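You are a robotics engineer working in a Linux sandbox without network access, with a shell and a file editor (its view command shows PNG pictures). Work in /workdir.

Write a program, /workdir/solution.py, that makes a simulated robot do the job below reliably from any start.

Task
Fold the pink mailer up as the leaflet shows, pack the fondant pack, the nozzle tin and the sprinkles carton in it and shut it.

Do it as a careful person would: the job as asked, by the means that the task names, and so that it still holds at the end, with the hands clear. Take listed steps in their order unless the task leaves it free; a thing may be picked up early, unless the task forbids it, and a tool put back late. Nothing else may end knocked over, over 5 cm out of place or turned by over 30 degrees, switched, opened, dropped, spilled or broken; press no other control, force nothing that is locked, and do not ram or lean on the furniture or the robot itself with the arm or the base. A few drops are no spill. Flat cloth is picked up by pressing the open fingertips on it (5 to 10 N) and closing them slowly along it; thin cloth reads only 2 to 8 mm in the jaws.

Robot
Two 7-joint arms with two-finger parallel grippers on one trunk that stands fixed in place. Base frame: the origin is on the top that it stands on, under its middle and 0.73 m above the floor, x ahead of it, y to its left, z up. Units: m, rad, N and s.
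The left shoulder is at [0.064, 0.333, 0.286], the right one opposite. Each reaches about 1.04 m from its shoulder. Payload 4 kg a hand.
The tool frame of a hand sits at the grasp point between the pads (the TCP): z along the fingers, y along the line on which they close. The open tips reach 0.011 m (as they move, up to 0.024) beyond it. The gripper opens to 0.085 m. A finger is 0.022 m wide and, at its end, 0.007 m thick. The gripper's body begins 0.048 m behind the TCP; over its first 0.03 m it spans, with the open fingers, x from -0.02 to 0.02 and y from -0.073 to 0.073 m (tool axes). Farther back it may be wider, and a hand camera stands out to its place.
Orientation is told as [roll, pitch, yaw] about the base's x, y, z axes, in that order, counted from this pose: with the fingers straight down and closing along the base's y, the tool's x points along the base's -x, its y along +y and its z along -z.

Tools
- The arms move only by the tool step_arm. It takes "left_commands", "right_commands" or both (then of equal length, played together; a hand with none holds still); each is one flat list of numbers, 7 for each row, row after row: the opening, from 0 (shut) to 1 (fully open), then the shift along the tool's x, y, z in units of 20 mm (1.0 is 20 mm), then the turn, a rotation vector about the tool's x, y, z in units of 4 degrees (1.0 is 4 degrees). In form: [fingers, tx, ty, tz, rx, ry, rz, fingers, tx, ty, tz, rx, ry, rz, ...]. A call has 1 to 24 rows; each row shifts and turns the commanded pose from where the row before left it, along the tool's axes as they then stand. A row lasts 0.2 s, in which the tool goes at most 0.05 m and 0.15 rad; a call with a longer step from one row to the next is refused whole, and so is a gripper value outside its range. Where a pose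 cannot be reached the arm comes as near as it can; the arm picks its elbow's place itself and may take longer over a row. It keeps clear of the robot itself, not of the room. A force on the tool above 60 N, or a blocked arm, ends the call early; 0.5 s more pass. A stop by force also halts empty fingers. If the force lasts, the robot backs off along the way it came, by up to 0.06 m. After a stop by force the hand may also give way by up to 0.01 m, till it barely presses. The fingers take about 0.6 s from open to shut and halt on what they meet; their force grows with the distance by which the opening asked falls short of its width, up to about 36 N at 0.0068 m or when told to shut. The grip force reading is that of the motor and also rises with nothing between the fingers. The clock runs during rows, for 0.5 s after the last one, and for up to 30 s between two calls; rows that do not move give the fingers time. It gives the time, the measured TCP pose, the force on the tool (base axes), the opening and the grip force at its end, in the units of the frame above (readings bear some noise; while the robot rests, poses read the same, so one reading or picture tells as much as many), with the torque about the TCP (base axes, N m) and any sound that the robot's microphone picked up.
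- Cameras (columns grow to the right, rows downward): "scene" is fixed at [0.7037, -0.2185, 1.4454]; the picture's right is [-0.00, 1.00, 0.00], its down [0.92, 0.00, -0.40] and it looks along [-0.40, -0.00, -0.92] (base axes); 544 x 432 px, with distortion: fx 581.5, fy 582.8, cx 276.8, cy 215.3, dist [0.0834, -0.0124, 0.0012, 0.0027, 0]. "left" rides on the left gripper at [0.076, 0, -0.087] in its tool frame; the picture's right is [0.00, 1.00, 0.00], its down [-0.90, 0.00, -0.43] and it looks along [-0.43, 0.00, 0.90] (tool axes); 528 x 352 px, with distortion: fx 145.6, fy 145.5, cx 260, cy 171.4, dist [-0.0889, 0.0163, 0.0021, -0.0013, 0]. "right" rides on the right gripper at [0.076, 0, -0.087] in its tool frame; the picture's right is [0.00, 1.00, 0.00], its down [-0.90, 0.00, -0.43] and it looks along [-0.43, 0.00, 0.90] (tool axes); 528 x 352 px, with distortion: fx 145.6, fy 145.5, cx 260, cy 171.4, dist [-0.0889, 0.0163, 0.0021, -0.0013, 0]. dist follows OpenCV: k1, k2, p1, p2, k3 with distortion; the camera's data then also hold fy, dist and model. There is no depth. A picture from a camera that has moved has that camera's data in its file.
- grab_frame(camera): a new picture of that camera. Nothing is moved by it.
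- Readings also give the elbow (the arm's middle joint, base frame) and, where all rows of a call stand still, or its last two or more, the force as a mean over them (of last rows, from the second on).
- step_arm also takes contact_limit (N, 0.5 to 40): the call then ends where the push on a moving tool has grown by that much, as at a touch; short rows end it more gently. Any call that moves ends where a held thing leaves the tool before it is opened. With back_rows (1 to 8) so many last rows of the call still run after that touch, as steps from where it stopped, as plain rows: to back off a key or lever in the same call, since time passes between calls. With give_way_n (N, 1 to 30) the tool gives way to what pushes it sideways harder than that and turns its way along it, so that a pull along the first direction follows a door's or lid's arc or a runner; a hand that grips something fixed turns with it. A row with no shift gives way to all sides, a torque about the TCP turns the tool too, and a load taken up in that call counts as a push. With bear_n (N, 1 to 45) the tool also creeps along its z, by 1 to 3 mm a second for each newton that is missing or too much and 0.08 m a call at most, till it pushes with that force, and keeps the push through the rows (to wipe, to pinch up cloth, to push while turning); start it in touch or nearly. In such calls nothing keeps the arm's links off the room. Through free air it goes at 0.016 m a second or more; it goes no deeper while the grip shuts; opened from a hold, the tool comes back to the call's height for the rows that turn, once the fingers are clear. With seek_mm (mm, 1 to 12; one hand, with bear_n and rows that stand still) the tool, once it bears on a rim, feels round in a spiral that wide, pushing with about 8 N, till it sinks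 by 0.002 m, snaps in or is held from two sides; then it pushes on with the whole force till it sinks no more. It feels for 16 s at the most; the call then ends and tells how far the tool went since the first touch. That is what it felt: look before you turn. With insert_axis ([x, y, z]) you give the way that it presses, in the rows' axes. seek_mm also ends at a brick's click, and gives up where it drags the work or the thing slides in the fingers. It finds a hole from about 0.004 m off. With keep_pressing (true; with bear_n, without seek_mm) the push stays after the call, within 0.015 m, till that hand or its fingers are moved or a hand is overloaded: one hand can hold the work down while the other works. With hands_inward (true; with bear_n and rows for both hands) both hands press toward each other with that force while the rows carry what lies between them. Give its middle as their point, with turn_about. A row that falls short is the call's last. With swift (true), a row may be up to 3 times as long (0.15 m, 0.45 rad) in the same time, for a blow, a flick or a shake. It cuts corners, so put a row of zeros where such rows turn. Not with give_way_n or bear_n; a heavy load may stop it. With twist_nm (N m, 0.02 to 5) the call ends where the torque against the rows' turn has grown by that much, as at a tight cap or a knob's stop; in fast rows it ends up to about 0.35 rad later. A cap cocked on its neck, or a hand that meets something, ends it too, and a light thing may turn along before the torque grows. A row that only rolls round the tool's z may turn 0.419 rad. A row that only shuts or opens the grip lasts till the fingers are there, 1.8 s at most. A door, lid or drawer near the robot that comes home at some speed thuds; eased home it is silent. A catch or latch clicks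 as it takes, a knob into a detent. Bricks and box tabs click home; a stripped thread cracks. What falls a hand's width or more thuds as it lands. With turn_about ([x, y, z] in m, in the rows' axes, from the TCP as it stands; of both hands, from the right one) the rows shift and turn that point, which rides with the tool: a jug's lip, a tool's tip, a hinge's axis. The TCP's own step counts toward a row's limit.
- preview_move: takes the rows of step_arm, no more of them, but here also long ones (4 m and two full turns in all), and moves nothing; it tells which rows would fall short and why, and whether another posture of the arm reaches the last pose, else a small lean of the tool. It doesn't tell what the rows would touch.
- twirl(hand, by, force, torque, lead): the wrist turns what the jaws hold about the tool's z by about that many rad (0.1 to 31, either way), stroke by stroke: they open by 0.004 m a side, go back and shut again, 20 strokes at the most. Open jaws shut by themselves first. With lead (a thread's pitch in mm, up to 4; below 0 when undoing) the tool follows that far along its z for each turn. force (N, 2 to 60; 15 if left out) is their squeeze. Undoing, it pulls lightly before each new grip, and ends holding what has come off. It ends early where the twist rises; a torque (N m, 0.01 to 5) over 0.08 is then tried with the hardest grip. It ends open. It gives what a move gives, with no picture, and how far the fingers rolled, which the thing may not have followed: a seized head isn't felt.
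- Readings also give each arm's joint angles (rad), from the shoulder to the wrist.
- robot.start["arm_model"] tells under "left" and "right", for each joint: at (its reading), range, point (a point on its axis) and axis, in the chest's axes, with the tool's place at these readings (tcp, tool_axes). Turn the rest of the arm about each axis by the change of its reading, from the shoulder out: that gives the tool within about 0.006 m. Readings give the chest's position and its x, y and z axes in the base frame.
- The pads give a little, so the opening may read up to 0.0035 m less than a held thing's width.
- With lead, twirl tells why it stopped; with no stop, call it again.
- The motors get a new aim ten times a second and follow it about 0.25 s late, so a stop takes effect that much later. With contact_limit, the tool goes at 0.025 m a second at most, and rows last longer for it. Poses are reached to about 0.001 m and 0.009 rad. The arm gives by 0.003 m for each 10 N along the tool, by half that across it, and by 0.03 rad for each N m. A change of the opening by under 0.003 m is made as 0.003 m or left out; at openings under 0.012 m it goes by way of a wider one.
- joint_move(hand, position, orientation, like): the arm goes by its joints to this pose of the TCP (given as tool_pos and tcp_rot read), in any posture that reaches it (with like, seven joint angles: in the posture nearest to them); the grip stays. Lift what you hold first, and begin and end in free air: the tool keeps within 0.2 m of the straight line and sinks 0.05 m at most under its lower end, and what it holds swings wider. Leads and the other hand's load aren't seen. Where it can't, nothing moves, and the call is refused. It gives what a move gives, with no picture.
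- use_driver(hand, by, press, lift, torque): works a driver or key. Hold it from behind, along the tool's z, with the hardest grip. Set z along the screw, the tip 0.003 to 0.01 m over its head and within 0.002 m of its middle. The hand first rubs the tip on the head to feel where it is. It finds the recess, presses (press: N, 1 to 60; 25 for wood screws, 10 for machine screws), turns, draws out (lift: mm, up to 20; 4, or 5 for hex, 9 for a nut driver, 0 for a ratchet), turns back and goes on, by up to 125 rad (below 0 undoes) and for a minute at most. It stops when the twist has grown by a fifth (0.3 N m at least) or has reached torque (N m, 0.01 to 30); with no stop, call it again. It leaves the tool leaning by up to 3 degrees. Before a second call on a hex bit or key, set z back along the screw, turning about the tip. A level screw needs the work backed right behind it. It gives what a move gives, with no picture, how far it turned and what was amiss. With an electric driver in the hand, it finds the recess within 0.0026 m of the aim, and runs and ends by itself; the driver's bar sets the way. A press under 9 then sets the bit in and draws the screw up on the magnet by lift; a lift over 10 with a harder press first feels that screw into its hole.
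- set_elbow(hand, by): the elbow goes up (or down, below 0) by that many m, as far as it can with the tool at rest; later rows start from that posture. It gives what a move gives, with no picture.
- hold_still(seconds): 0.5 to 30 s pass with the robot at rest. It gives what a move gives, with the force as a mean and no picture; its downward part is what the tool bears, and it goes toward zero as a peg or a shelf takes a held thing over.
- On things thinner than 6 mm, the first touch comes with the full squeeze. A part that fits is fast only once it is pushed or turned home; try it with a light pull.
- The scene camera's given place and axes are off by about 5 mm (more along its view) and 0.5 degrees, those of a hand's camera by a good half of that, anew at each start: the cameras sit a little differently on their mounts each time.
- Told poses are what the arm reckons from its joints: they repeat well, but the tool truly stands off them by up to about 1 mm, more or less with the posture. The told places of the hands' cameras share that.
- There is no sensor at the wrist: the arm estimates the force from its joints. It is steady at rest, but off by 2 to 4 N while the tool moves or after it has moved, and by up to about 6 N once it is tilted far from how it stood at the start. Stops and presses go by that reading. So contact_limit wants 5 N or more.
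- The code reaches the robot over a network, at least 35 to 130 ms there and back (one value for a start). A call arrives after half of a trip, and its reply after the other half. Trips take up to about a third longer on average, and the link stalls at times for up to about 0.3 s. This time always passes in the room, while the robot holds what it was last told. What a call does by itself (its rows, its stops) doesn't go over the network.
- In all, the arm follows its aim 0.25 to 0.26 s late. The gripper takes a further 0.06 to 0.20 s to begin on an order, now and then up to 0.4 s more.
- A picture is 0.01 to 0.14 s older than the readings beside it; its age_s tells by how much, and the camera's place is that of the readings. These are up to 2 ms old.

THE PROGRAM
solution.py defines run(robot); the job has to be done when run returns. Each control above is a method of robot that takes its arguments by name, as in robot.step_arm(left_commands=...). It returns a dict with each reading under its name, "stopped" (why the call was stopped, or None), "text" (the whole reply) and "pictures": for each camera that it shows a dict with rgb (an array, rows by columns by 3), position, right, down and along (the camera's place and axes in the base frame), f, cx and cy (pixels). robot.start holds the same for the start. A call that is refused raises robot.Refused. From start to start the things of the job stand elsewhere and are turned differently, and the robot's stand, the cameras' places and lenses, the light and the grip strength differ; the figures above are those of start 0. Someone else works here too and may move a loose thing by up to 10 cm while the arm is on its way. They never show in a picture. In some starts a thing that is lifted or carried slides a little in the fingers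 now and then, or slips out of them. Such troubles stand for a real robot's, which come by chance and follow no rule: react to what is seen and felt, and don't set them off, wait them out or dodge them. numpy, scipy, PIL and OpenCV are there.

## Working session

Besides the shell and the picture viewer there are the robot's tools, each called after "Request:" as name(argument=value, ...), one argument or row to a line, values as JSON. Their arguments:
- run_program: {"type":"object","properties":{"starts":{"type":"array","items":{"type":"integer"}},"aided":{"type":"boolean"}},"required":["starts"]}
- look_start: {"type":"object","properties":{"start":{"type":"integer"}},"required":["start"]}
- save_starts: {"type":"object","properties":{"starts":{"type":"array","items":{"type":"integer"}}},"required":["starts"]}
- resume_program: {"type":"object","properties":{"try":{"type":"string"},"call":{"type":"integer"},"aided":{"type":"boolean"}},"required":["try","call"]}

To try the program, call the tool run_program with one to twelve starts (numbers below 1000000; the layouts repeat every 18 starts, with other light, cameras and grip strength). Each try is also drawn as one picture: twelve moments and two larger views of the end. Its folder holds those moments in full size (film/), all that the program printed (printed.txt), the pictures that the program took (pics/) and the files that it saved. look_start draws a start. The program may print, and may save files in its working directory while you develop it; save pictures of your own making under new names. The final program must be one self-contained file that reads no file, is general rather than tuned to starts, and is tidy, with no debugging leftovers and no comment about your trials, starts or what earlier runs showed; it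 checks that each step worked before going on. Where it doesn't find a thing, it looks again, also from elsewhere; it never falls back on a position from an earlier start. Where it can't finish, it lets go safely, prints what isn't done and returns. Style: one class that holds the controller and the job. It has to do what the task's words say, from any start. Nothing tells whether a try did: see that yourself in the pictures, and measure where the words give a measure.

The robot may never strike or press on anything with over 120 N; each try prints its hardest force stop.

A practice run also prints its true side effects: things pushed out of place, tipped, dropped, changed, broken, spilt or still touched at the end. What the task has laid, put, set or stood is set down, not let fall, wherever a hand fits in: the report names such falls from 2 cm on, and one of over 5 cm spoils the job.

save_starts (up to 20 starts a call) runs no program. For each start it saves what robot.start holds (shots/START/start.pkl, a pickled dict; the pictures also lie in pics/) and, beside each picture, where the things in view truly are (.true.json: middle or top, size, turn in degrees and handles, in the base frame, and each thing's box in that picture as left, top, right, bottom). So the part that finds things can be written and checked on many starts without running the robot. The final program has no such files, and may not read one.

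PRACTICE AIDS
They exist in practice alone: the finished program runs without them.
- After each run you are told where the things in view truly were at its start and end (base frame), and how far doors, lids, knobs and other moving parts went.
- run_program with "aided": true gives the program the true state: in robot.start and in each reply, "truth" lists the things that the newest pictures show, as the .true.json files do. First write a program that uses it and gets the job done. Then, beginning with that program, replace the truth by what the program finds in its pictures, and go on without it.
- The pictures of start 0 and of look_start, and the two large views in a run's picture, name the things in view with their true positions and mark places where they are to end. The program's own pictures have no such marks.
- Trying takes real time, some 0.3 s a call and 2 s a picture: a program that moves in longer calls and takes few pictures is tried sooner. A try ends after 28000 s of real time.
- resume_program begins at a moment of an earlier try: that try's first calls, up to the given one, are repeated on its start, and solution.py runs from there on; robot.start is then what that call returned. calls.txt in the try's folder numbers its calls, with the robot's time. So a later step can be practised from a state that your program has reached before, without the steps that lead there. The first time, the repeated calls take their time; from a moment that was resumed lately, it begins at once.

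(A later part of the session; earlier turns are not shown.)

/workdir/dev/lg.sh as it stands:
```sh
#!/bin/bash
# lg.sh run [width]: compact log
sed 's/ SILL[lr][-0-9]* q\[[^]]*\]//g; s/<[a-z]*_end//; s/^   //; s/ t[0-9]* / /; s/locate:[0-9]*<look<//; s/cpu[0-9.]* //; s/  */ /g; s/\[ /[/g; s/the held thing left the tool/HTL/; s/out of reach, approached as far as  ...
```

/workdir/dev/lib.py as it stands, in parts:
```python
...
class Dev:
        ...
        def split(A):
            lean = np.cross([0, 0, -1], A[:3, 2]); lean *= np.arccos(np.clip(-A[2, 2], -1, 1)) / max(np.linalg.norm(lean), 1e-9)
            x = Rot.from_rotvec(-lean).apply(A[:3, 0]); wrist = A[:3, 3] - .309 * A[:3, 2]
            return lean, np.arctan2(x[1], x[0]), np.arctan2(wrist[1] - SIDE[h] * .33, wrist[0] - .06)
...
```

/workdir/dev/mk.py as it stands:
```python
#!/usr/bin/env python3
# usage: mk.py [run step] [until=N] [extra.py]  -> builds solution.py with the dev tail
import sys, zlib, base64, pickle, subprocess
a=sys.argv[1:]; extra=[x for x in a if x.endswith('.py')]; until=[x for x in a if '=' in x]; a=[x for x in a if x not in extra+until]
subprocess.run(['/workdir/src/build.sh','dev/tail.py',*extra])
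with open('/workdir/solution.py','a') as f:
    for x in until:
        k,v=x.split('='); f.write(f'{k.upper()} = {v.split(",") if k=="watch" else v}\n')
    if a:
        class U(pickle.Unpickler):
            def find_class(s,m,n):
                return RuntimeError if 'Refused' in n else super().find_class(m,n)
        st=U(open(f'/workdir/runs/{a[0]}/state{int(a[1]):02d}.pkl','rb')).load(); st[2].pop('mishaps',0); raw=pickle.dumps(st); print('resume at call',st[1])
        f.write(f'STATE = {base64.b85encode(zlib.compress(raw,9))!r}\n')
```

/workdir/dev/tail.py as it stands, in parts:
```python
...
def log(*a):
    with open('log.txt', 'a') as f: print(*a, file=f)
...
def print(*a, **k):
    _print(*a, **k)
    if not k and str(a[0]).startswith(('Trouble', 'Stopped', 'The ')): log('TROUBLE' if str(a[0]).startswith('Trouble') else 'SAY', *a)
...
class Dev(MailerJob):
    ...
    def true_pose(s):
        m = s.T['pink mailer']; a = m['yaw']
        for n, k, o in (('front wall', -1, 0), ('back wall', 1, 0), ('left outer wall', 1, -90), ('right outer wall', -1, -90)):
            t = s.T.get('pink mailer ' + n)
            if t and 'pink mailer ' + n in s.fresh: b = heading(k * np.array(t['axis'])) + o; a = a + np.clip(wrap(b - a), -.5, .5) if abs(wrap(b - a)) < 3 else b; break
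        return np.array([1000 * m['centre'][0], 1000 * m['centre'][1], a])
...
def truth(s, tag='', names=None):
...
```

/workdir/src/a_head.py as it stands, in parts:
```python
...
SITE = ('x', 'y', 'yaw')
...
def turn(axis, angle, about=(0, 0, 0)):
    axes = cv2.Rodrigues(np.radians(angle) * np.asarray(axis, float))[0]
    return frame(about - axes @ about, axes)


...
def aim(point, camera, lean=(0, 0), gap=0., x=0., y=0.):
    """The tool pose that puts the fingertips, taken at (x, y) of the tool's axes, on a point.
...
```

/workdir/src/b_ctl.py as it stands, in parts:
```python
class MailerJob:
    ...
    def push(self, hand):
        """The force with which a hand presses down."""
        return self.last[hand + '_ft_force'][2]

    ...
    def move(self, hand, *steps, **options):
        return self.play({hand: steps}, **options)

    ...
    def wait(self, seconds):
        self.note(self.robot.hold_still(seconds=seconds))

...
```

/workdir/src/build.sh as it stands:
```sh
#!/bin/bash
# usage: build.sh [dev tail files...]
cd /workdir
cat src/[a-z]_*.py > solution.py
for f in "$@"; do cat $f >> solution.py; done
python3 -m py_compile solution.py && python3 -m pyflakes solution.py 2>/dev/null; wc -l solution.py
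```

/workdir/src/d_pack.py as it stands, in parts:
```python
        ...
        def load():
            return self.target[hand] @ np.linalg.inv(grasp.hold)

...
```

```bash
cd /workdir; for r in 076_start116 076_start112 076_start117; do echo == $r; awk '/^STEP 6/,/^STEP 7/' runs/$r/log.txt > /tmp/l.txt; sed 's/ SILL[lr][-0-9]* q\[[^]]*\]//g; s/<[a-z]*_end//; s/^   //; s/ t[0-9]* / /; s/locate:[0-9]*<look<//; s/cpu[0-9.]* //; s/  */ /g; s/\[ /[/g' /tmp/l.txt | grep -A100 "latch" | cut -c1-170 | head -34; done
```

```text
== 076_start116
c322 latch:1408 |L [53 -56 26] g3 F[1 1 0] |R [-115 9 45] g85 F[2 -2 1] 
c323 raise_elbow:299 |L [53 -56 26] g3 F[1 1 0] ['right hand out of reach, approached as far as the arm can: row 1']
c324 latch:1410 |L [53 -56 26] g3 F[1 1 0] |R [-64 8 64] g85 F[0 -2 0] 
c325 latch:1411 |L [53 -56 26] g3 F[3 1 0] |R [-89 9 37] g31 F[-2 -3 1] 
c326 latch:1413 |L [53 -56 26] g3 F[3 2 0] |R [-89 22 41] g31 F[0 -3 -1] 
c327 raise_elbow:299 |R [-89 22 41] g31 F[1 -4 -2] ['right hand out of reach, approached as far as the arm can: row 1']
c328 latch:1415 |R [-89 30 42] g31 F[1 -3 -3] 
c329 press_rim:1383 |L [53 -56 26] g3 F[0 2 1] |R [-94 30 31] g31 F[2 -1 10] 
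c330 press_rim:1385 |R [-94 30 31] g31 F[3 -1 10] 
c331 press_rim:1389 |R [-94 30 30] g31 F[2 -3 19] 
c332 press_rim:1385 |L [52 -56 26] g3 F[-3 3 1] |R [-105 29 28] g32 F[14 -1 14] 
c333 press_rim:1389 |L [52 -56 26] g3 F[-4 3 1] |R [-106 29 27] g31 F[12 -2 22] 
c334 press_rim:1385 |R [-110 29 27] g32 F[15 -2 17] 
c335 press_rim:1389 |R [-110 29 26] g31 F[13 -2 21] 
c336 press_rim:1385 |L [50 -55 26] g3 F[-7 3 1] |R [-113 28 26] g33 F[15 -1 14] 
c337 press_rim:1389 |R [-114 28 26] g33 F[15 -2 19] ['heard: click, click']
c338 press_rim:1394 |L [50 -55 26] g3 F[-8 3 1] |R [-107 28 24] g31 F[10 -3 17] 
c339 press_rim:1395 |L [53 -56 26] g3 F[-1 2 -1] |R [-95 30 40] g30 F[2 -2 -3] 
c340 latch:1422 |L [53 -56 26] g3 F[1 1 0] |R [-89 9 76] g30 F[2 0 -3] 
c341 latch:1423 |L [53 -56 26] g3 F[1 1 0] |R [-120 -10 126] g30 F[1 -1 -3] 
c342 travel:339<rest |L [53 -56 26] g3 F[1 1 1] |R [-360 -273 172] g30 F[0 0 0] 
c343 swing:293<rest |R [-360 -274 170] g30 F[-1 -3 -3] 
c344 slide:1223 |L [-35 -80 26] g3 F[1 1 2] 
c345 grip:279<let_go |L [53 -56 27] g36 F[2 1 0] 
c346 let_go:1228 |L [66 -55 86] g36 F[2 2 0] 
c347 travel:339<rest |L [319 -120 171] g36 F[1 1 1] |R [-319 -120 171] g30 F[1 -3 -2] 
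STEP 7 packing the fondant pack c347 t558
== 076_start112
c310 latch:1408 |R [-116 9 45] g85 F[0 -1 0] 
c311 raise_elbow:299 |R [-116 8 45] g85 F[1 1 -2] ['right hand out of reach, approached as far as the arm can: row 1']
c312 latch:1410 |R [-65 8 64] g85 F[-3 -1 -4] 
c313 latch:1411 |R [-89 8 37] g33 F[0 -1 0] 
c314 latch:1413 |R [-90 21 40] g33 F[0 1 -2] 
c315 raise_elbow:299 ['right hand out of reach, approached as far as the arm can: row 1']
c316 latch:1415 |R [-90 30 42] g33 F[1 0 -1] 
c317 press_rim:1383 |R [-95 30 30] g32 F[2 0 10] 
c318 press_rim:1385 |R [-95 30 30] g32 F[2 0 10] 
c319 press_rim:1389 |R [-95 29 29] g32 F[0 1 19] 
c320 press_rim:1385 |L [55 -56 26] g3 F[-3 1 0] |R [-107 29 28] g33 F[12 1 16] 
c321 press_rim:1389 |R [-107 29 28] g33 F[11 1 19] 
c322 press_rim:1385 |L [54 -55 26] g3 F[-4 1 0] |R [-112 29 28] g33 F[13 0 16] 
c323 press_rim:1389 |R [-112 29 27] g33 F[13 1 20] 
c324 press_rim:1385 |L [52 -55 25] g3 F[-8 1 0] |R [-115 28 27] g35 F[14 2 15] 
c325 press_rim:1389 |L [52 -55 25] g3 F[-8 1 1] |R [-115 28 27] g34 F[13 1 21] 
c326 press_rim:1385 |L [52 -55 25] g3 F[-8 1 -1] |R [-115 28 27] g34 F[13 1 22] ['heard: click, click']
c327 wait:287<press_rim |L [52 -55 25] g3 F[-7 1 1] |R [-115 28 27] g34 F[13 1 21] 
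c328 press_rim:1394 |L [52 -55 26] g3 F[-8 1 0] |R [-109 28 24] g32 F[11 1 16] 
c329 press_rim:1395 |L [55 -56 26] g3 F[-1 1 -1] |R [-96 30 40] g32 F[3 0 -3] 
c330 latch:1422 |R [-90 8 75] g32 F[0 0 -2] 
c331 latch:1423 |R [-121 -10 126] g32 F[0 0 -2] 
c332 travel:339<rest |R [-364 -270 171] g32 F[1 0 -2] 
c333 swing:293<rest |R [-362 -270 171] g32 F[0 1 -2] 
c334 slide:1223 |L [-32 -81 26] g3 F[0 0 1] 
c335 grip:279<let_go |L [55 -56 27] g36 F[0 0 0] 
c336 let_go:1228 |L [68 -56 86] g36 F[-1 1 -1] 
c337 travel:339<rest |L [321 -120 171] g36 F[0 1 0] 
STEP 7 packing the fondant pack c337 t524
== 076_start117
c330 latch:1408 |L [56 -57 25] g3 F[0 0 0] |R [-114 7 45] g85 F[0 1 0] 
c331 raise_elbow:299 |L [56 -57 25] g3 F[0 -2 0] |R [-114 8 45] g85 F[-1 0 0] ['right hand out of reach, approached as far as the arm can: row 1']
c332 latch:1410 |L [56 -57 25] g3 F[1 -2 1] |R [-63 7 63] g85 F[-2 0 0] 
c333 latch:1411 |L [56 -57 25] g3 F[-1 -1 2] |R [-88 7 36] g32 F[-1 -1 2] 
c334 latch:1413 |R [-88 20 40] g32 F[-1 -1 1] 
c335 raise_elbow:299 |L [56 -57 25] g3 F[0 0 0] ['right hand out of reach, approached as far as the arm can: row 1']
c336 latch:1415 |R [-89 29 43] g33 F[0 0 2] 
c337 press_rim:1383 |L [56 -57 25] g3 F[-1 -1 -1] |R [-94 29 30] g32 F[0 0 11] 
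c338 press_rim:1385 |R [-94 29 30] g32 F[-1 0 10] 
c339 press_rim:1389 |R [-93 29 29] g32 F[-1 0 18] 
c340 press_rim:1385 |L [55 -56 26] g3 F[-3 1 0] |R [-105 28 28] g33 F[9 1 18] 
c341 press_rim:1385 |R [-110 28 28] g34 F[10 0 15] 
c342 press_rim:1389 |R [-110 28 27] g32 F[8 0 22] 
c343 press_rim:1385 |L [54 -56 25] g3 F[-6 0 2] |R [-113 27 29] g35 F[11 0 17] 
c344 press_rim:1389 |R [-113 27 29] g35 F[12 0 20] 
c345 press_rim:1385 |R [-113 27 29] g35 F[12 0 20] 
c346 press_rim:1389 |L [54 -56 25] g3 F[-6 -1 -1] |R [-113 27 26] g34 F[9 0 34] ['heard: click, click']
c347 wait:287<press_rim |R [-113 27 25] g34 F[10 1 32] 
c348 press_rim:1394 |L [54 -56 26] g3 F[-6 0 0] |R [-106 27 22] g32 F[8 0 26] 
c349 press_rim:1395 |L [56 -57 25] g3 F[0 -2 0] |R [-95 29 40] g32 F[-1 -1 0] 
c350 latch:1422 |R [-89 7 75] g32 F[-2 -1 1] 
c351 latch:1423 |R [-120 -10 126] g32 F[-1 -1 1] 
c352 travel:339<rest |R [-361 -269 171] g32 F[0 -1 1] 
c353 swing:293<rest |R [-360 -270 170] g32 F[0 0 2] 
c354 slide:1223 |L [-30 -82 25] g3 F[1 0 0] 
c355 grip:279<let_go |L [55 -57 26] g36 F[1 0 0] 
c356 let_go:1228 |L [68 -57 85] g36 F[0 -1 0] |R [-320 -120 170] g32 F[0 0 2] 
c357 travel:339<rest |L [319 -121 171] g36 F[0 0 0] 
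STEP 7 packing the fondant pack c357 t579
```

```bash
cd /workdir; python3 - <<'E'
import glob,re,pickle,cv2
for d in sorted(glob.glob('runs/07[2-6]_*')):
    try: L=open(d+'/log.txt').read().split('\n')
    except: continue
    vs=sorted(glob.glob(d+'/view*.pkl'))
    if not vs: continue
    T=pickle.load(open(vs[-1],'rb'))['T']
    out=d[5:]+' '
    ev=[]
    for i,l in enumerate(L):
        if 'press_rim' in l and 'click' in l:
            m=re.findall(r'\|([LR]) \[[^]]*\] g\d+ F\[([^]]*)\]',l); ev.append((l.count('click'),max(int(x[1].split()[2]) for x in m)))
    g=lambda n:T.get('pink mailer '+n,{}).get('now')
    print(out,ev,'R',g('right outer wall'),g('right wall top'),g('right inner wall'),'L',g('left outer wall'),g('left wall top'),g('left inner wall'))
E
```

```text
072_start44  [(2, 46), (2, 31)] R 89.6 84.9 93.7 L 89.5 85.5 92.6
072_start55  [(2, 46), (2, 33)] R 89.7 76.3 102.7 L 89.5 85.7 93.7
072_start56  [(2, 44), (2, 42)] R 89.6 80.2 99.3 L 89.5 92.3 86.8
072_start57  [(2, 47), (2, 38)] R 89.7 78.3 101.1 L 89.5 91.1 88.1
072_start58  [(2, 48), (2, 39)] R 89.7 76.1 103.2 L 89.5 91.6 87.5
072_start59  [(2, 45), (2, 33)] R 89.6 80.2 98.9 L 89.5 85.7 94.0
072_start61  [(2, 44), (2, 33)] R 89.6 80.1 99.5 L 89.5 86.8 92.4
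072_start63  [(2, 44), (2, 30)] R 89.6 80.6 98.6 L 89.5 93.6 85.7
072_start64  [(2, 44), (2, 41)] R 89.6 83.6 95.4 L 89.5 92.7 87.1
072_start67  [(2, 49), (2, 41)] R 89.6 81.2 98.4 L 89.5 90.6 88.6
073_start44  [(2, 48), (2, 41)] R 89.5 91.9 87.2 L 89.5 91.4 88.2
073_start63  [(2, 42), (2, 30)] R 89.5 88.7 90.5 L 89.5 93.2 86.5
073_start64  [(2, 48), (2, 42)] R 89.5 90.8 88.4 L 89.5 92.3 87.3
073_start72  [(2, 48), (2, 43)] R 89.6 91.7 87.3 L 89.5 92.4 87.4
073_start73  [(2, 43), (2, 42)] R 89.5 89.2 90.5 L 89.5 92.1 87.6
073_start74  [(2, 49), (2, 27)] R 89.6 79.6 99.9 L 89.6 92.3 86.8
073_start75  [(2, 41), (2, 35)] R 89.6 89.9 90.5 L 89.6 91.8 87.2
073_start76  [(2, 44), (2, 32)] R 89.5 87.9 91.3 L 89.5 93.1 86.6
073_start77  [(2, 50), (2, 31)] R 89.5 91.4 88.4 L 89.5 92.9 86.3
073_start78  [(2, 46), (2, 36)] R 89.6 88.9 90.1 L 89.6 92.7 87.4
073_start83  [(2, 45), (2, 34)] R 89.6 91.1 89.2 L 89.6 93.3 86.7
073_start84  [(2, 46), (2, 30)] R 89.5 86.9 92.8 L 89.6 93.0 86.9
074_start77  [(2, 47), (2, 32)] R 89.5 91.0 88.9 L 89.6 93.4 85.8
074_start79  [(2, 43), (2, 41)] R 89.5 88.7 91.0 L 89.5 93.0 86.2
074_start81  [(2, 49), (2, 42)] R 89.6 92.4 87.7 L 89.6 93.0 87.0
074_start82  [(2, 42), (2, 34)] R 89.5 90.6 88.7 L 89.5 93.8 85.5
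074_start84  [(2, 47), (2, 42)] R 89.7 76.1 103.1 L 89.5 92.2 86.8
074_start85  [(2, 43), (2, 39)] R 89.5 88.5 91.2 L 89.5 91.8 87.3
074_start86  [(2, 44), (2, 28)] R 89.5 89.9 89.2 L 89.5 88.9 90.7
074_start87  [(2, 46), (2, 40)] R 89.6 89.8 90.4 L 89.5 92.4 87.4
074_start88  [(2, 42), (2, 30)] R 89.5 90.6 88.7 L 89.5 93.6 85.6
074_start89  [(2, 43), (2, 41)] R 89.6 90.4 90.1 L 89.6 91.5 87.4
076_start102  [(2, 42), (2, 32)] R 89.6 88.8 91.6 L 89.6 93.3 87.0
076_start111  [(2, 44), (2, 32)] R 89.5 86.9 92.8 L 89.5 93.1 86.6
076_start112  [(2, 43), (2, 22)] R 89.5 89.3 90.5 L 89.6 81.2 98.1
076_start114  [(2, 43), (2, 41)] R 89.6 91.6 88.5 L 89.6 92.5 87.3
076_start115  [(2, 44), (2, 32)] R 89.6 91.7 88.7 L 89.6 92.7 87.6
076_start116  [(2, 44), (2, 19)] R 89.6 89.2 91.0 L 89.6 81.8 97.7
076_start117  [(2, 48), (2, 34)] R 89.6 88.8 91.7 L 89.6 93.0 87.5
076_start118  [(2, 48), (2, 40)] R 89.5 90.4 89.5 L 89.5 91.8 88.0
076_start131  [(2, 46), (2, 32)] R 89.6 90.8 89.7 L 89.6 92.7 87.7
076_start82  [(2, 44), (2, 30)] R 89.6 90.9 89.6 L 89.6 93.2 87.3
```

```bash
cd /workdir; for r in 074_start84 073_start74 076_start115 076_start111; do echo == $r; awk '/^STEP 5/,/^STEP 6/' runs/$r/log.txt > /tmp/l.txt; sed 's/ SILL[lr][-0-9]* q\[[^]]*\]//g; s/<[a-z]*_end//; s/^   //; s/ t[0-9]* / /; s/locate:[0-9]*<look<//; s/cpu[0-9.]* //; s/  */ /g; s/\[ /[/g' /tmp/l.txt | grep "press_rim" | sed 's/|R \[[^]]*\] g[0-9]* F\[[^]]*\]//' | cut -c1-110 | head -34; done
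```

```text
== 074_start84
c282 press_rim:1326 |L [92 28 41] g30 F[1 0 1]  ['row 2 (left hand): the held thing left the tool']
c283 press_rim:1326 |L [93 29 41] g30 F[0 -1 1]  
c284 press_rim:1326 |L [94 29 34] g33 F[-3 1 3]  ['row 3 (left hand): the held thing left the tool']
c285 press_rim:1326 |L [93 29 32] g33 F[-4 0 18] 
c286 press_rim:1328 |L [93 29 32] g33 F[-4 0 18] 
c287 press_rim:1328 |L [107 29 29] g33 F[-10 0 12]  
c288 press_rim:1332 |L [107 29 28] g33 F[-9 -1 19] 
c289 press_rim:1328 |L [111 29 27] g33 F[-13 2 15]  
c290 press_rim:1332 |L [111 29 27] g33 F[-12 1 21] 
c291 press_rim:1328 |L [114 28 27] g34 F[-13 2 20]  
c292 press_rim:1328 |L [114 28 27] g34 F[-13 2 20]  
c293 press_rim:1332 |L [114 28 26] g34 F[-11 1 35] 
c294 press_rim:1332 |L [114 28 25] g34 F[-8 3 48] 
c295 wait:283<press_rim |L [114 28 24] g34 F[-8 3 47] 
c296 press_rim:1328 |L [115 28 24] g34 F[-10 4 42] 
c297 press_rim:1332 |L [114 28 24] g34 F[-9 3 51]  
c298 wait:283<press_rim |L [114 28 24] g34 F[-9 4 50] 
c299 press_rim:1328 |L [114 28 23] g34 F[-14 5 46] 
c300 wait:283<press_rim |L [114 28 23] g34 F[-14 5 46] 
c301 press_rim:1328 |L [114 28 23] g35 F[-15 6 46]  
c302 wait:283<press_rim |L [114 28 23] g34 F[-15 6 46] 
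c303 press_rim:1337 |L [106 29 22] g34 F[-11 4 52]  
c304 press_rim:1338 |L [95 30 40] g31 F[-2 0 -1]  ['row 8 (left hand): the held thing left the tool']
c305 press_rim:1338 
c306 press_rim:1326 |L [98 30 29] g31 F[-1 0 9] 
c307 press_rim:1328 |L [98 30 29] g31 F[-1 0 9] 
c308 press_rim:1332 |L [97 29 27] g31 F[-2 1 15] 
c309 press_rim:1332 |L [97 29 27] g31 F[-2 0 20] 
c310 press_rim:1328 |L [110 29 26] g32 F[-8 1 18] 
c311 press_rim:1328 |L [113 29 27] g33 F[-13 2 20] 
c312 press_rim:1328 |L [114 27 28] g34 F[-18 2 17]  
c313 press_rim:1332 |L [115 27 28] g34 F[-18 2 22] 
c314 press_rim:1328 |L [115 27 28] g34 F[-17 2 22] 
c315 press_rim:1332 |L [114 28 25] g33 F[-17 3 33] 
== 073_start74
c259 press_rim:1282 |L [95 29 40] g31 F[0 -2 2]  ['row 4 (left hand): the held thing left the tool']
c260 press_rim:1282 |L [94 29 34] g31 F[0 -3 6]  
c261 press_rim:1282 |L [94 29 32] g31 F[-1 -3 19] 
c262 press_rim:1284 |L [94 29 31] g31 F[-1 -4 19] 
c263 press_rim:1284 |L [107 29 28] g31 F[-9 -1 11]  
c264 press_rim:1288 |L [107 28 27] g31 F[-6 -1 21] 
c265 press_rim:1284 |L [111 28 27] g31 F[-9 -2 17] 
c266 press_rim:1288 |L [111 28 26] g31 F[-10 -2 21] 
c267 press_rim:1284 |L [113 28 27] g32 F[-14 0 19]  
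c268 press_rim:1284 |L [113 28 27] g32 F[-14 -1 19] 
c269 press_rim:1288 |L [113 28 26] g32 F[-11 -1 34] 
c270 press_rim:1288 |L [114 28 25] g32 F[-9 -1 47] 
c271 wait:276<press_rim |L [113 28 24] g32 F[-10 -1 45] 
c272 press_rim:1284 |L [114 28 24] g33 F[-10 0 45] 
c273 press_rim:1288 |L [114 28 24] g32 F[-10 0 49] 
c274 wait:276<press_rim |L [114 27 23] g32 F[-10 0 47] 
c275 press_rim:1284 |L [113 28 22] g32 F[-14 2 45] 
c276 press_rim:1288 |L [113 28 22] g32 F[-15 3 49] 
c277 wait:276<press_rim |L [114 28 22] g33 F[-15 3 49] ['heard: click, click']
c278 press_rim:1293 |L [106 28 20] g34 F[-8 -1 51]  
c279 press_rim:1294 |L [95 29 40] g32 F[0 -3 0]  
== 076_start115
c420 press_rim:1383 |L [94 29 30] g32 F[-1 -2 14]  
c421 press_rim:1385 |L [94 29 30] g32 F[-1 -2 14]  
c422 press_rim:1389 |L [93 29 29] g31 F[0 -2 20]  
c423 press_rim:1385 |L [105 29 29] g35 F[-10 -2 15]  
c424 press_rim:1389 |L [105 29 28] g34 F[-10 -3 22]  
c425 press_rim:1385 |L [110 28 28] g34 F[-12 -1 18]  
c426 press_rim:1385 |L [113 27 30] g36 F[-15 -4 16]  
c427 press_rim:1389 |L [113 27 29] g36 F[-14 -3 21]  
c428 press_rim:1385 |L [113 27 29] g36 F[-14 -3 20]  
c429 press_rim:1389 |L [113 27 27] g35 F[-10 -4 35]  
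c430 press_rim:1389 |L [113 26 26] g34 F[-10 -4 45]  
c431 press_rim:1389 |L [112 26 25] g34 F[-10 -3 47]  
c432 wait:287<press_rim |L [113 26 23] g34 F[-10 -3 44]  ['heard: click, click']
c433 press_rim:1394 |L [106 26 21] g32 F[-7 -1 40] 
c434 press_rim:1395 |L [95 30 40] g32 F[2 -2 -3]  
== 076_start111
c299 press_rim:1383 |L [94 29 31] g32 F[-3 2 21]  
c300 press_rim:1385 |L [94 29 31] g32 F[-3 1 21]  
c301 press_rim:1385 |L [105 29 30] g34 F[-13 1 17]  
c302 press_rim:1389 |L [106 29 29] g33 F[-12 1 20]  
c303 press_rim:1385 |L [110 29 29] g34 F[-14 3 18]  
c304 press_rim:1389 |L [110 29 28] g33 F[-14 3 20]  
c305 press_rim:1385 |L [115 28 29] g34 F[-17 -1 17]  
c306 press_rim:1389 |L [114 29 28] g34 F[-15 0 21]  
c307 press_rim:1385 |L [114 28 28] g34 F[-15 -1 21]  
c308 press_rim:1389 |L [114 28 27] g34 F[-13 0 35]  
c309 press_rim:1389 |L [114 27 25] g34 F[-13 1 47]  
c310 wait:287<press_rim |L [114 27 24] g33 F[-13 0 44]  ['heard: click, click']
c311 press_rim:1394 |L [107 27 21] g32 F[-9 1 39]  
c312 press_rim:1395 |L [96 29 39] g32 F[-1 1 3]  
```

```bash
cd /workdir; grep -n "c25[0-9] \|c28[0-4] " runs/073_start74/log.txt | cut -c1-200; grep -n "LOOK" runs/073_start74/log.txt | sed -n 18,34p | cut -c1-260; grep -n "STEP" runs/073_start74/log.txt; sed -n 255,262p runs/073_start74/calls.txt | cut -c1-150
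```

```text
227:   c251 t391 grip:268 |L [171  18 106] g85 F[-2 -1  0] 
228:   c252 t392 latch:1307 |L [115   7  45] g85 F[ 0 -2  2] 
229:   c253 t394 raise_elbow:287 
230:   c254 t396 latch:1309 |L [64  8 64] g85 F[ 2 -2  0] |R [-106   26   22] g3 F[-2  1  4] 
231:   c255 t398 latch:1310 |L [80  7 47] g54 F[-8 -1 20] |R [-105   26   23] g3 F[-1  1  4] 
232:   c256 t400 latch:1312 |L [82 13 48] g52 F[-7 -9 15] |R [-103   26   23] g3 F[3 2 4] 
233:   c257 t402 raise_elbow:287 |L [85 14 46] g51 F[-4 -8 10] 
234:   c258 t404 latch:1314 |L [91 28 43] g32 F[ 3 -5  4] |R [-106   26   22] g3 F[-2  3  3] 
235:   c259 t406 press_rim:1282 |L [95 29 40] g31 F[ 0 -2  2] |R [-105   26   23] g3 F[ 0  1 -1] ['row 4 (left hand): the held thing left the tool']
256:   c280 t430 latch:1321 |L [89  9 75] g32 F[1 0 0] 
257:   c281 t432 latch:1322 |L [120 -10 125] g32 F[ 0 -1  0] 
258:   c282 t433 grip:268<let_go |R [-105   25   24] g36 F[-1  1 -2] 
259:   c283 t434 let_go:1137 |R [-110   -8   74] g36 F[-1  2 -2] 
260:   c284 t438 travel:321<rest |L [ 389 -188  170] g32 F[-1  0  1] |R [-250 -163  171] g36 F[ 1  0 -1] 
261:STEP 6 locking the second end c284 t438
196: LOOK locate:1621<look<confirm lrs d0.3 m0.024 cpu0.3 t344 v61 at[316.4 -60.1 119.6] err[ 1.4 -1.1 -0.3] back=63/63 frea+=86/85 baea+=90/90 in+=88/91 baea-=85/85 ri-=8/10 in-=88/90
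207: LOOK locate:1621<look<approach lr d0.2 m0.018 cpu0.2 t360 v63 at[191.5 -71.1  95.8] err[-0.5  0.9 -0. ] back=86/86 baea+=86/88 in+=88/88 baea-=84/89
209: LOOK locate:1621<look<approach lr d0.2 m0.016 cpu0.2 t363 v65 at[191.3 -71.3  95.8] err[-0.7  0.7  0. ] in+=88/89
212: LOOK locate:1621<look<approach lr d0.4 m0.025 cpu0.3 t368 v67 at[188.5 -73.6  96.3] err[-0.5 -0.6 -0.1] in+=88/87 baea-=78/89 in-=88/87
214: LOOK locate:1621<look<approach lr d0.2 m0.009 cpu0.2 t370 v69 at[188.1 -71.7  96.3] err[-0.9  1.3 -0.1] baea+=86/89
220: LOOK locate:1621<look<raise_outer lrs d0.2 m0.009 cpu0.5 t380 v72 at[188.3 -74.6  94.9] err[-0.7  1.4 -0.2] ou+=19/20 in+=89/90 baea-=80/89
225: LOOK locate:1621<look<confirm lrs d0.2 m0.012 cpu0.3 t389 v75 at[192.9 -76.8  92.4] err[-0.1  1.2 -0.1] frea+=89/85 ou+=46/48 in+=88/89 in-=88/89
264: LOOK locate:1621<look<approach lr d0.5 m0.000 cpu0.2 t444 v77 at[192.3 -77.8  92.7] err[-1.7 -0.8 -0.1] front=88/90 back=88/90 frea+=90/90 baea+=90/90 ou+=90/90 ri+=80/85 in+=99/95 in-=88/88
273: LOOK locate:1621<look<approach lr d0.5 m0.001 cpu0.2 t461 v79 at[234.7 114.1  69.9] err[ 0.7  1.1 -0.3] front=90/90 back=88/87 in-=88/89
278: LOOK locate:1621<look<approach lr d0.3 m0.002 cpu0.1 t469 v81 at[235.1 113.6  70.1] err[0.1 0.6 0. ] in-=88/86
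284: LOOK locate:1621<look<raise_outer lrs d0.3 m0.002 cpu0.3 t477 v84 at[234.1 113.6  69.8] err[ 0.1  0.6 -0.3] back=88/89 baea-=84/89 ou-=21/18 in-=89/89
289: LOOK locate:1621<look<confirm lrs d0.3 m0.002 cpu0.3 t484 v87 at[233.9 113.8  70. ] err[-0.1  0.8 -0.1] frea-=86/84 ou-=48/47 ri-=8/7 in-=89/88
321: LOOK locate:1621<look<pack lrs d0.9 m0.000 cpu0.2 t533 v90 at[247.5  -1.   90. ] err[ 1.5  0.  -0. ] back=89/90 frea-=90/90 baea-=90/90 ou-=90/90 ri-=93/85 in-=87/95
332: LOOK locate:1621<look<put_in lr d0.5 m0.004 cpu0.2 t550 v94 at[246.   -2.1  89.7] err[ 0.  -1.1 -0.3] back=89/88
342: LOOK locate:1621<look<pack lrs d0.9 m0.016 cpu0.4 t564 v98 at[248.   -3.2  89.4] err[ 2.  -0.2 -0. ] back=89/90
353: LOOK locate:1621<look<put_in lr d0.5 m0.022 cpu0.2 t578 v102 at[246.9  -3.   89.2] err[ 0.9  0.  -0.2] back=89/88
363: LOOK locate:1621<look<pack lrs d0.9 m0.017 cpu0.2 t592 v106 at[248.1  -3.3  89.4] err[ 2.1 -0.3 -0. ] back=89/90
1:STEP 0 looking for the mailer and the things c0 t0
13:STEP 1 clearing the table c16 t26
45:STEP 2 folding the front wall c49 t90
89:STEP 3 creasing the ears and inner wall of an end c98 t158
122:STEP 4 creasing the ears and inner wall of an end c134 t213
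169:STEP 5 locking the first end c184 t296
261:STEP 6 locking the second end c284 t438
320:STEP 7 packing the fondant pack c347 t533
341:STEP 8 packing the nozzle tin c372 t564
362:STEP 9 packing the sprinkles carton c397 t592
394:STEP 10 lowering the lid c434 t636
419:STEP 11 tucking the lid in c460 t683
255 398.2 s step_arm
256 399.8 s step_arm
257 402.3 s set_elbow
258 404.0 s step_arm
259 405.6 s step_arm
260 406.3 s step_arm
261 407.1 s step_arm
262 407.8 s step_arm
```

```bash
cd /workdir; cat > dev/x_rim.py <<'E'
def _steps(s):
    def go(again):
        s.belief.update(x=192.3, y=-77.8, yaw=92.7); s.gap.update(left=32, right=0); side = 1; hand = 'left'
        N = ['ri+', 'in+', 'ou+', 'baea+', 'frea+', 'back', 'front']
        truth(s, 'before', N); s.belief.update(zip(SITE, s.true_pose()))
        def pad(u, z, gap, lean, v=8, fore=-9):
            return aim((side * u, v, z), -90, (side * lean, fore), gap, y=-side * gap / 2), gap
        def palm(z, roll, u):
            return turn(Y, -side * roll, np.array([side * u, 0, z + 42])) @ aim((side * u, 30, z), -90, (0, -51))
        s.move(hand, pad(105, 75, 32, 0, 8, -20), pad(105, 50, 32, 0, 21, -38), pad(105, 42, 32, 0, 30, -51), speed=80)
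        for u, roll in ((107, 8), (104, 8), (101, 8), (104, 16), (104, 0)):
            z = 26; s.move(hand, palm(38, roll, u), palm(z, roll, u), speed=40)
            for _ in range(5):
                if s.push(hand) < 38:
                    z -= min(7, (44 - s.push(hand)) / 2.6); s.move(hand, palm(z, roll, u), speed=30)
            truth(s, f'pressed {u} {roll}', N); s.wait(1)
            s.move(hand, palm(38, roll, u), speed=60); truth(s, 'released', N)
    return [('probe', go)]
Dev.steps = _steps
E
python3 dev/mk.py dev/x_rim.py
```

```text
1794 solution.py
```

Request:
resume_program(
  try="073_start74",
  call=281,
  aided=true,
)

```text
start 74: the program ran to its end; ended at 469 s after 65 calls; force stops 0; side effects: kit box left back ear is still touched; picture: runs/079_start74/film.png
truly, at the start (base frame, m): pink mailer middle [0.237, -0.083, 0.002], turned 91.0 degrees; fondant pack middle [0.224, -0.478, 0.012], turned 23.0 degrees; pink mailer inside top [0.233, -0.083, 0.003], turned 91.0 degrees; nozzle tin middle [0.321, 0.142, 0.011], turned -121.0 degrees; sprinkles carton middle [0.111, 0.137, 0.013], turned -138.0 degrees; pink mailer right front ear middle [0.318, 0.044, 0.002], turned to -0.0 degrees (shut 90.0, open 0.0); pink mailer front wall middle [0.322, -0.081, 0.002], turned to 0.0 degrees (shut 90.0, open 0.0); pink mailer right outer wall middle [0.234, 0.05, 0.002], turned to -0.0 degrees (shut 90.0, open 0.0); pink mailer right wall top middle [0.233, 0.082, 0.002], turned to 0.0 degrees (shut 90.0, open 0.0); pink mailer right inner wall middle [0.233, 0.114, 0.002], turned to 0.0 degrees (shut 90.0, open 0.0); pink mailer left front ear middle [0.324, -0.206, 0.002], turned to -0.0 degrees (shut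 90.0, open 0.0); pink mailer right back ear middle [0.15, 0.04, 0.002], turned to 0.0 degrees (shut 90.0, open 0.0); pink mailer back wall middle [0.151, -0.085, 0.002], turned to -0.0 degrees (shut 90.0, open 0.0); pink mailer left outer wall middle [0.24, -0.215, 0.002], turned to -0.0 degrees (shut 90.0, open 0.0); pink mailer left wall top middle [0.241, -0.247, 0.002], turned to 0.0 degrees (shut 90.0, open 0.0); pink mailer left back ear middle [0.156, -0.209, 0.002], turned to 0.0 degrees (shut 90.0, open 0.0)
truly, at the end (base frame, m): pink mailer middle [0.186, -0.074, 0.002], turned 97.0 degrees; fondant pack middle [0.224, -0.478, 0.012], turned 23.0 degrees; pink mailer inside top [0.182, -0.074, 0.003], turned 97.0 degrees; nozzle tin middle [0.291, 0.329, 0.011], turned -179.0 degrees; sprinkles carton middle [0.221, 0.381, 0.013], turned 30.0 degrees; pink mailer right wall top middle [0.174, 0.026, 0.059], turned to 92.2 degrees (shut 90.0, open 0.0); pink mailer right inner wall middle [0.175, 0.022, 0.031], turned to 87.1 degrees (shut 90.0, open 0.0); pink mailer right outer wall middle [0.174, 0.029, 0.031], turned to 89.5 degrees (shut 90.0, open 0.0); pink mailer left back ear middle [0.165, -0.182, 0.03], turned to 77.7 degrees (shut 90.0, open 0.0); pink mailer right front ear middle [0.207, 0.03, 0.03], turned to 89.5 degrees (shut 90.0, open 0.0); pink mailer right back ear middle [0.142, 0.022, 0.03], turned to 89.5 degrees (shut 90.0, open 0.0); pink mailer left outer wall middle [0.202, -0.205, 0.002], turned to 1.0 degrees (shut 90.0, open 0.0); pink mailer left front ear middle [0.231, -0.171, 0.03], turned to 85.1 degrees (shut 90.0, open 0.0); pink mailer left inner wall middle [0.205, -0.237, 0.032], turned to 87.9 degrees (shut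 90.0, open 0.0); pink mailer left wall top middle [0.205, -0.237, 0.003], turned to 8.2 degrees (shut 90.0, open 0.0); pink mailer left lid wing middle [0.138, -0.193, 0.115], turned to 0.3 degrees (shut 90.0, open 0.0)
truly, parts that move: pink mailer right front ear turns from 90 (shut) to 0 (open) degrees: -0 at the start, -9.8 to 151.1 on the way, 89.5 at the end; pink mailer front wall turns from 90 (shut) to 0 (open) degrees: 0 at the start, 0 to 139.5 on the way, 78.1 at the end; pink mailer right outer wall turns from 90 (shut) to 0 (open) degrees: -0 at the start, -0.1 to 90.5 on the way, 89.5 at the end; pink mailer right wall top turns from 90 (shut) to 0 (open) degrees: 0 at the start, -3.3 to 94.1 on the way, 92.2 at the end; pink mailer right inner wall turns from 90 (shut) to 0 (open) degrees: 0 at the start, 0 to 154.3 on the way, 87.1 at the end; pink mailer left front ear turns from 90 (shut) to 0 (open) degrees: -0 at the start, -0.7 to 150.6 on the way, 85.1 at the end; pink mailer right back ear turns from 90 (shut) to 0 (open) degrees: 0 at the start, 0 to 151.1 on the way, 89.5 at the end; pink mailer back wall turns from 90 (shut) to 0 (open) degrees: -0 at the start, -0.1 to 88 on the way, 88 at the end
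The mailer is folded, packed and shut.
end 65 469.3
```

```bash
cd /workdir; dev/lg.sh 079_start74 230 | head -50
```

```text
before true[194. -77. 92.9] z0.002 back=88.0[0 58 31] ou+=89.6[103 1 31] ri+=80.5[100 1 61] in+=98.7[96 0 33]
c4 go:1785 |L [89 30 42] g32 F[1 -3 2] |R [-105 28 23] g3 F[-3 3 -1] 
c5 go:1787 |L [111 30 28] g32 F[-2 -2 6] 
c6 go:1790 |L [111 29 26] g32 F[-1 -3 19] |R [-104 28 23] g3 F[3 0 -1] 
c7 go:1790 |L [110 28 23] g32 F[-1 -2 32] |R [-104 28 23] g3 F[3 0 -1] 
c8 go:1790 |L [110 28 22] g32 F[0 -2 40] 
pressed 107 8 true[192. -76. 93.5] z0.002 frea+=90.0[100 -33 30] baea+=90.0[100 33 30] ou+=90.4[103 0 31] ri+=94.0[99 0 59] in+=86.4[97 0 30]
c12 wait:292 |L [110 28 22] g32 F[-1 -2 40] |R [-104 28 23] g3 F[2 0 0] 
c13 go:1792 |L [112 30 38] g32 F[-1 -3 -1] 
released true[190. -75. 94.6] z0.002 frea+=89.5[100 -32 31] baea+=89.5[100 33 31] ou+=89.5[103 1 32] ri+=90.8[100 0 60] in+=89.6[97 0 32]
c17 go:1787 |L [110 30 27] g32 F[1 -3 3] |R [-105 28 23] g3 F[-1 2 -2] 
c18 go:1790 |L [108 29 25] g32 F[0 -3 14] 
c19 go:1790 |L [108 29 23] g32 F[2 -2 30] 
c20 go:1790 |L [108 28 22] g32 F[4 -2 42] |R [-104 28 23] g3 F[-2 1 -1] 
pressed 104 8 true[190. -75. 94.6] z0.002 frea+=90.0[100 -32 30] baea+=90.0[99 33 30] ou+=90.4[102 1 31] ri+=94.1[98 0 59] in+=86.4[96 0 30]
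c24 wait:292 |L [108 28 22] g32 F[4 -2 42] 
c25 go:1792 |L [110 30 39] g32 F[-1 -2 0] |R [-104 28 23] g3 F[1 2 -1] 
released true[190. -75. 94.6] z0.002 frea+=89.5[100 -32 30] baea+=89.5[100 33 30] ou+=89.5[103 1 31] ri+=92.8[100 0 59] in+=86.5[96 0 31]
c29 go:1787 |L [107 30 27] g32 F[-1 -2 1] 
c30 go:1790 |L [105 29 24] g32 F[0 -1 13] 
c31 go:1790 |L [105 29 22] g32 F[2 -2 28] 
c32 go:1790 |L [105 28 21] g32 F[4 -1 41] |R [-104 28 23] g3 F[1 1 -2] 
pressed 101 8 true[190. -75. 94.6] z0.002 frea+=90.1[100 -32 30] baea+=90.1[99 33 30] ou+=90.5[102 1 31] ri+=94.1[99 0 59] in+=86.3[96 0 30]
c36 wait:292 |L [105 28 21] g32 F[3 -1 41] 
c37 go:1792 |L [107 29 39] g32 F[0 -3 0] |R [-104 28 23] g3 F[0 2 -1] 
released true[190. -75. 94.6] z0.002 frea+=89.5[100 -32 30] baea+=89.5[100 33 30] ou+=89.5[103 1 31] ri+=92.9[100 0 59] in+=86.4[96 0 31]
c41 go:1787 |L [113 29 29] g32 F[-5 -2 6] |R [-103 27 23] g3 F[4 1 -1] 
c42 go:1790 |L [113 30 25] g32 F[-2 -1 14] 
c43 go:1790 |L [113 29 23] g32 F[-2 0 28] 
c44 go:1790 |L [113 29 22] g32 F[-2 0 42] |R [-103 27 23] g3 F[5 2 -2] 
pressed 104 16 true[190. -73. 95.1] z0.002 frea+=89.9[100 -33 31] baea+=89.9[99 33 30] ou+=90.4[103 0 31] ri+=94.1[99 0 59] in+=86.4[96 0 30]
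c48 wait:292 |L [113 29 22] g32 F[-3 0 41] 
c49 go:1792 |L [114 29 39] g32 F[-3 -1 -1] |R [-102 27 23] g3 F[1 0 -1] 
released true[188. -72. 96.3] z0.004 frea+=89.5[100 -33 34] baea+=89.5[100 32 34] ou+=89.5[104 0 35] ri+=92.0[99 -1 63] in+=88.5[97 -1 35]
c53 go:1787 |L [103 30 27] g32 F[0 0 2] |R [-104 28 22] g3 F[0 3 -3] 
c54 go:1790 |L [102 29 24] g32 F[1 -2 14] 
c55 go:1790 |L [102 28 22] g32 F[2 -2 30] 
c56 go:1790 |L [102 27 21] g32 F[4 -2 42] 
pressed 104 0 true[186. -74. 96.9] z0.002 frea+=90.1[100 -33 30] baea+=90.1[101 32 30] ou+=90.5[104 0 31] ri+=93.4[100 -1 59] in+=87.1[97 -1 30]
c60 wait:292 |L [102 27 21] g32 F[4 -2 42] 
c61 go:1792 |L [104 30 38] g32 F[-1 -1 1] 
released true[186. -74. 96.9] z0.002 frea+=89.5[101 -33 30] baea+=89.5[101 32 30] ou+=89.5[104 0 31] ri+=92.2[101 0 59] in+=87.1[97 -1 31]
SAY The mailer is folded, packed and shut.
END v1 at[194. -77. 92.9] err[8. -3. -4.] frea+=90/0 baea+=90/0 ou+=90/0 ri+=92/0 in+=87/0 frea-=85/0 baea-=78/0 ri-=8/0 in-=88/0
```

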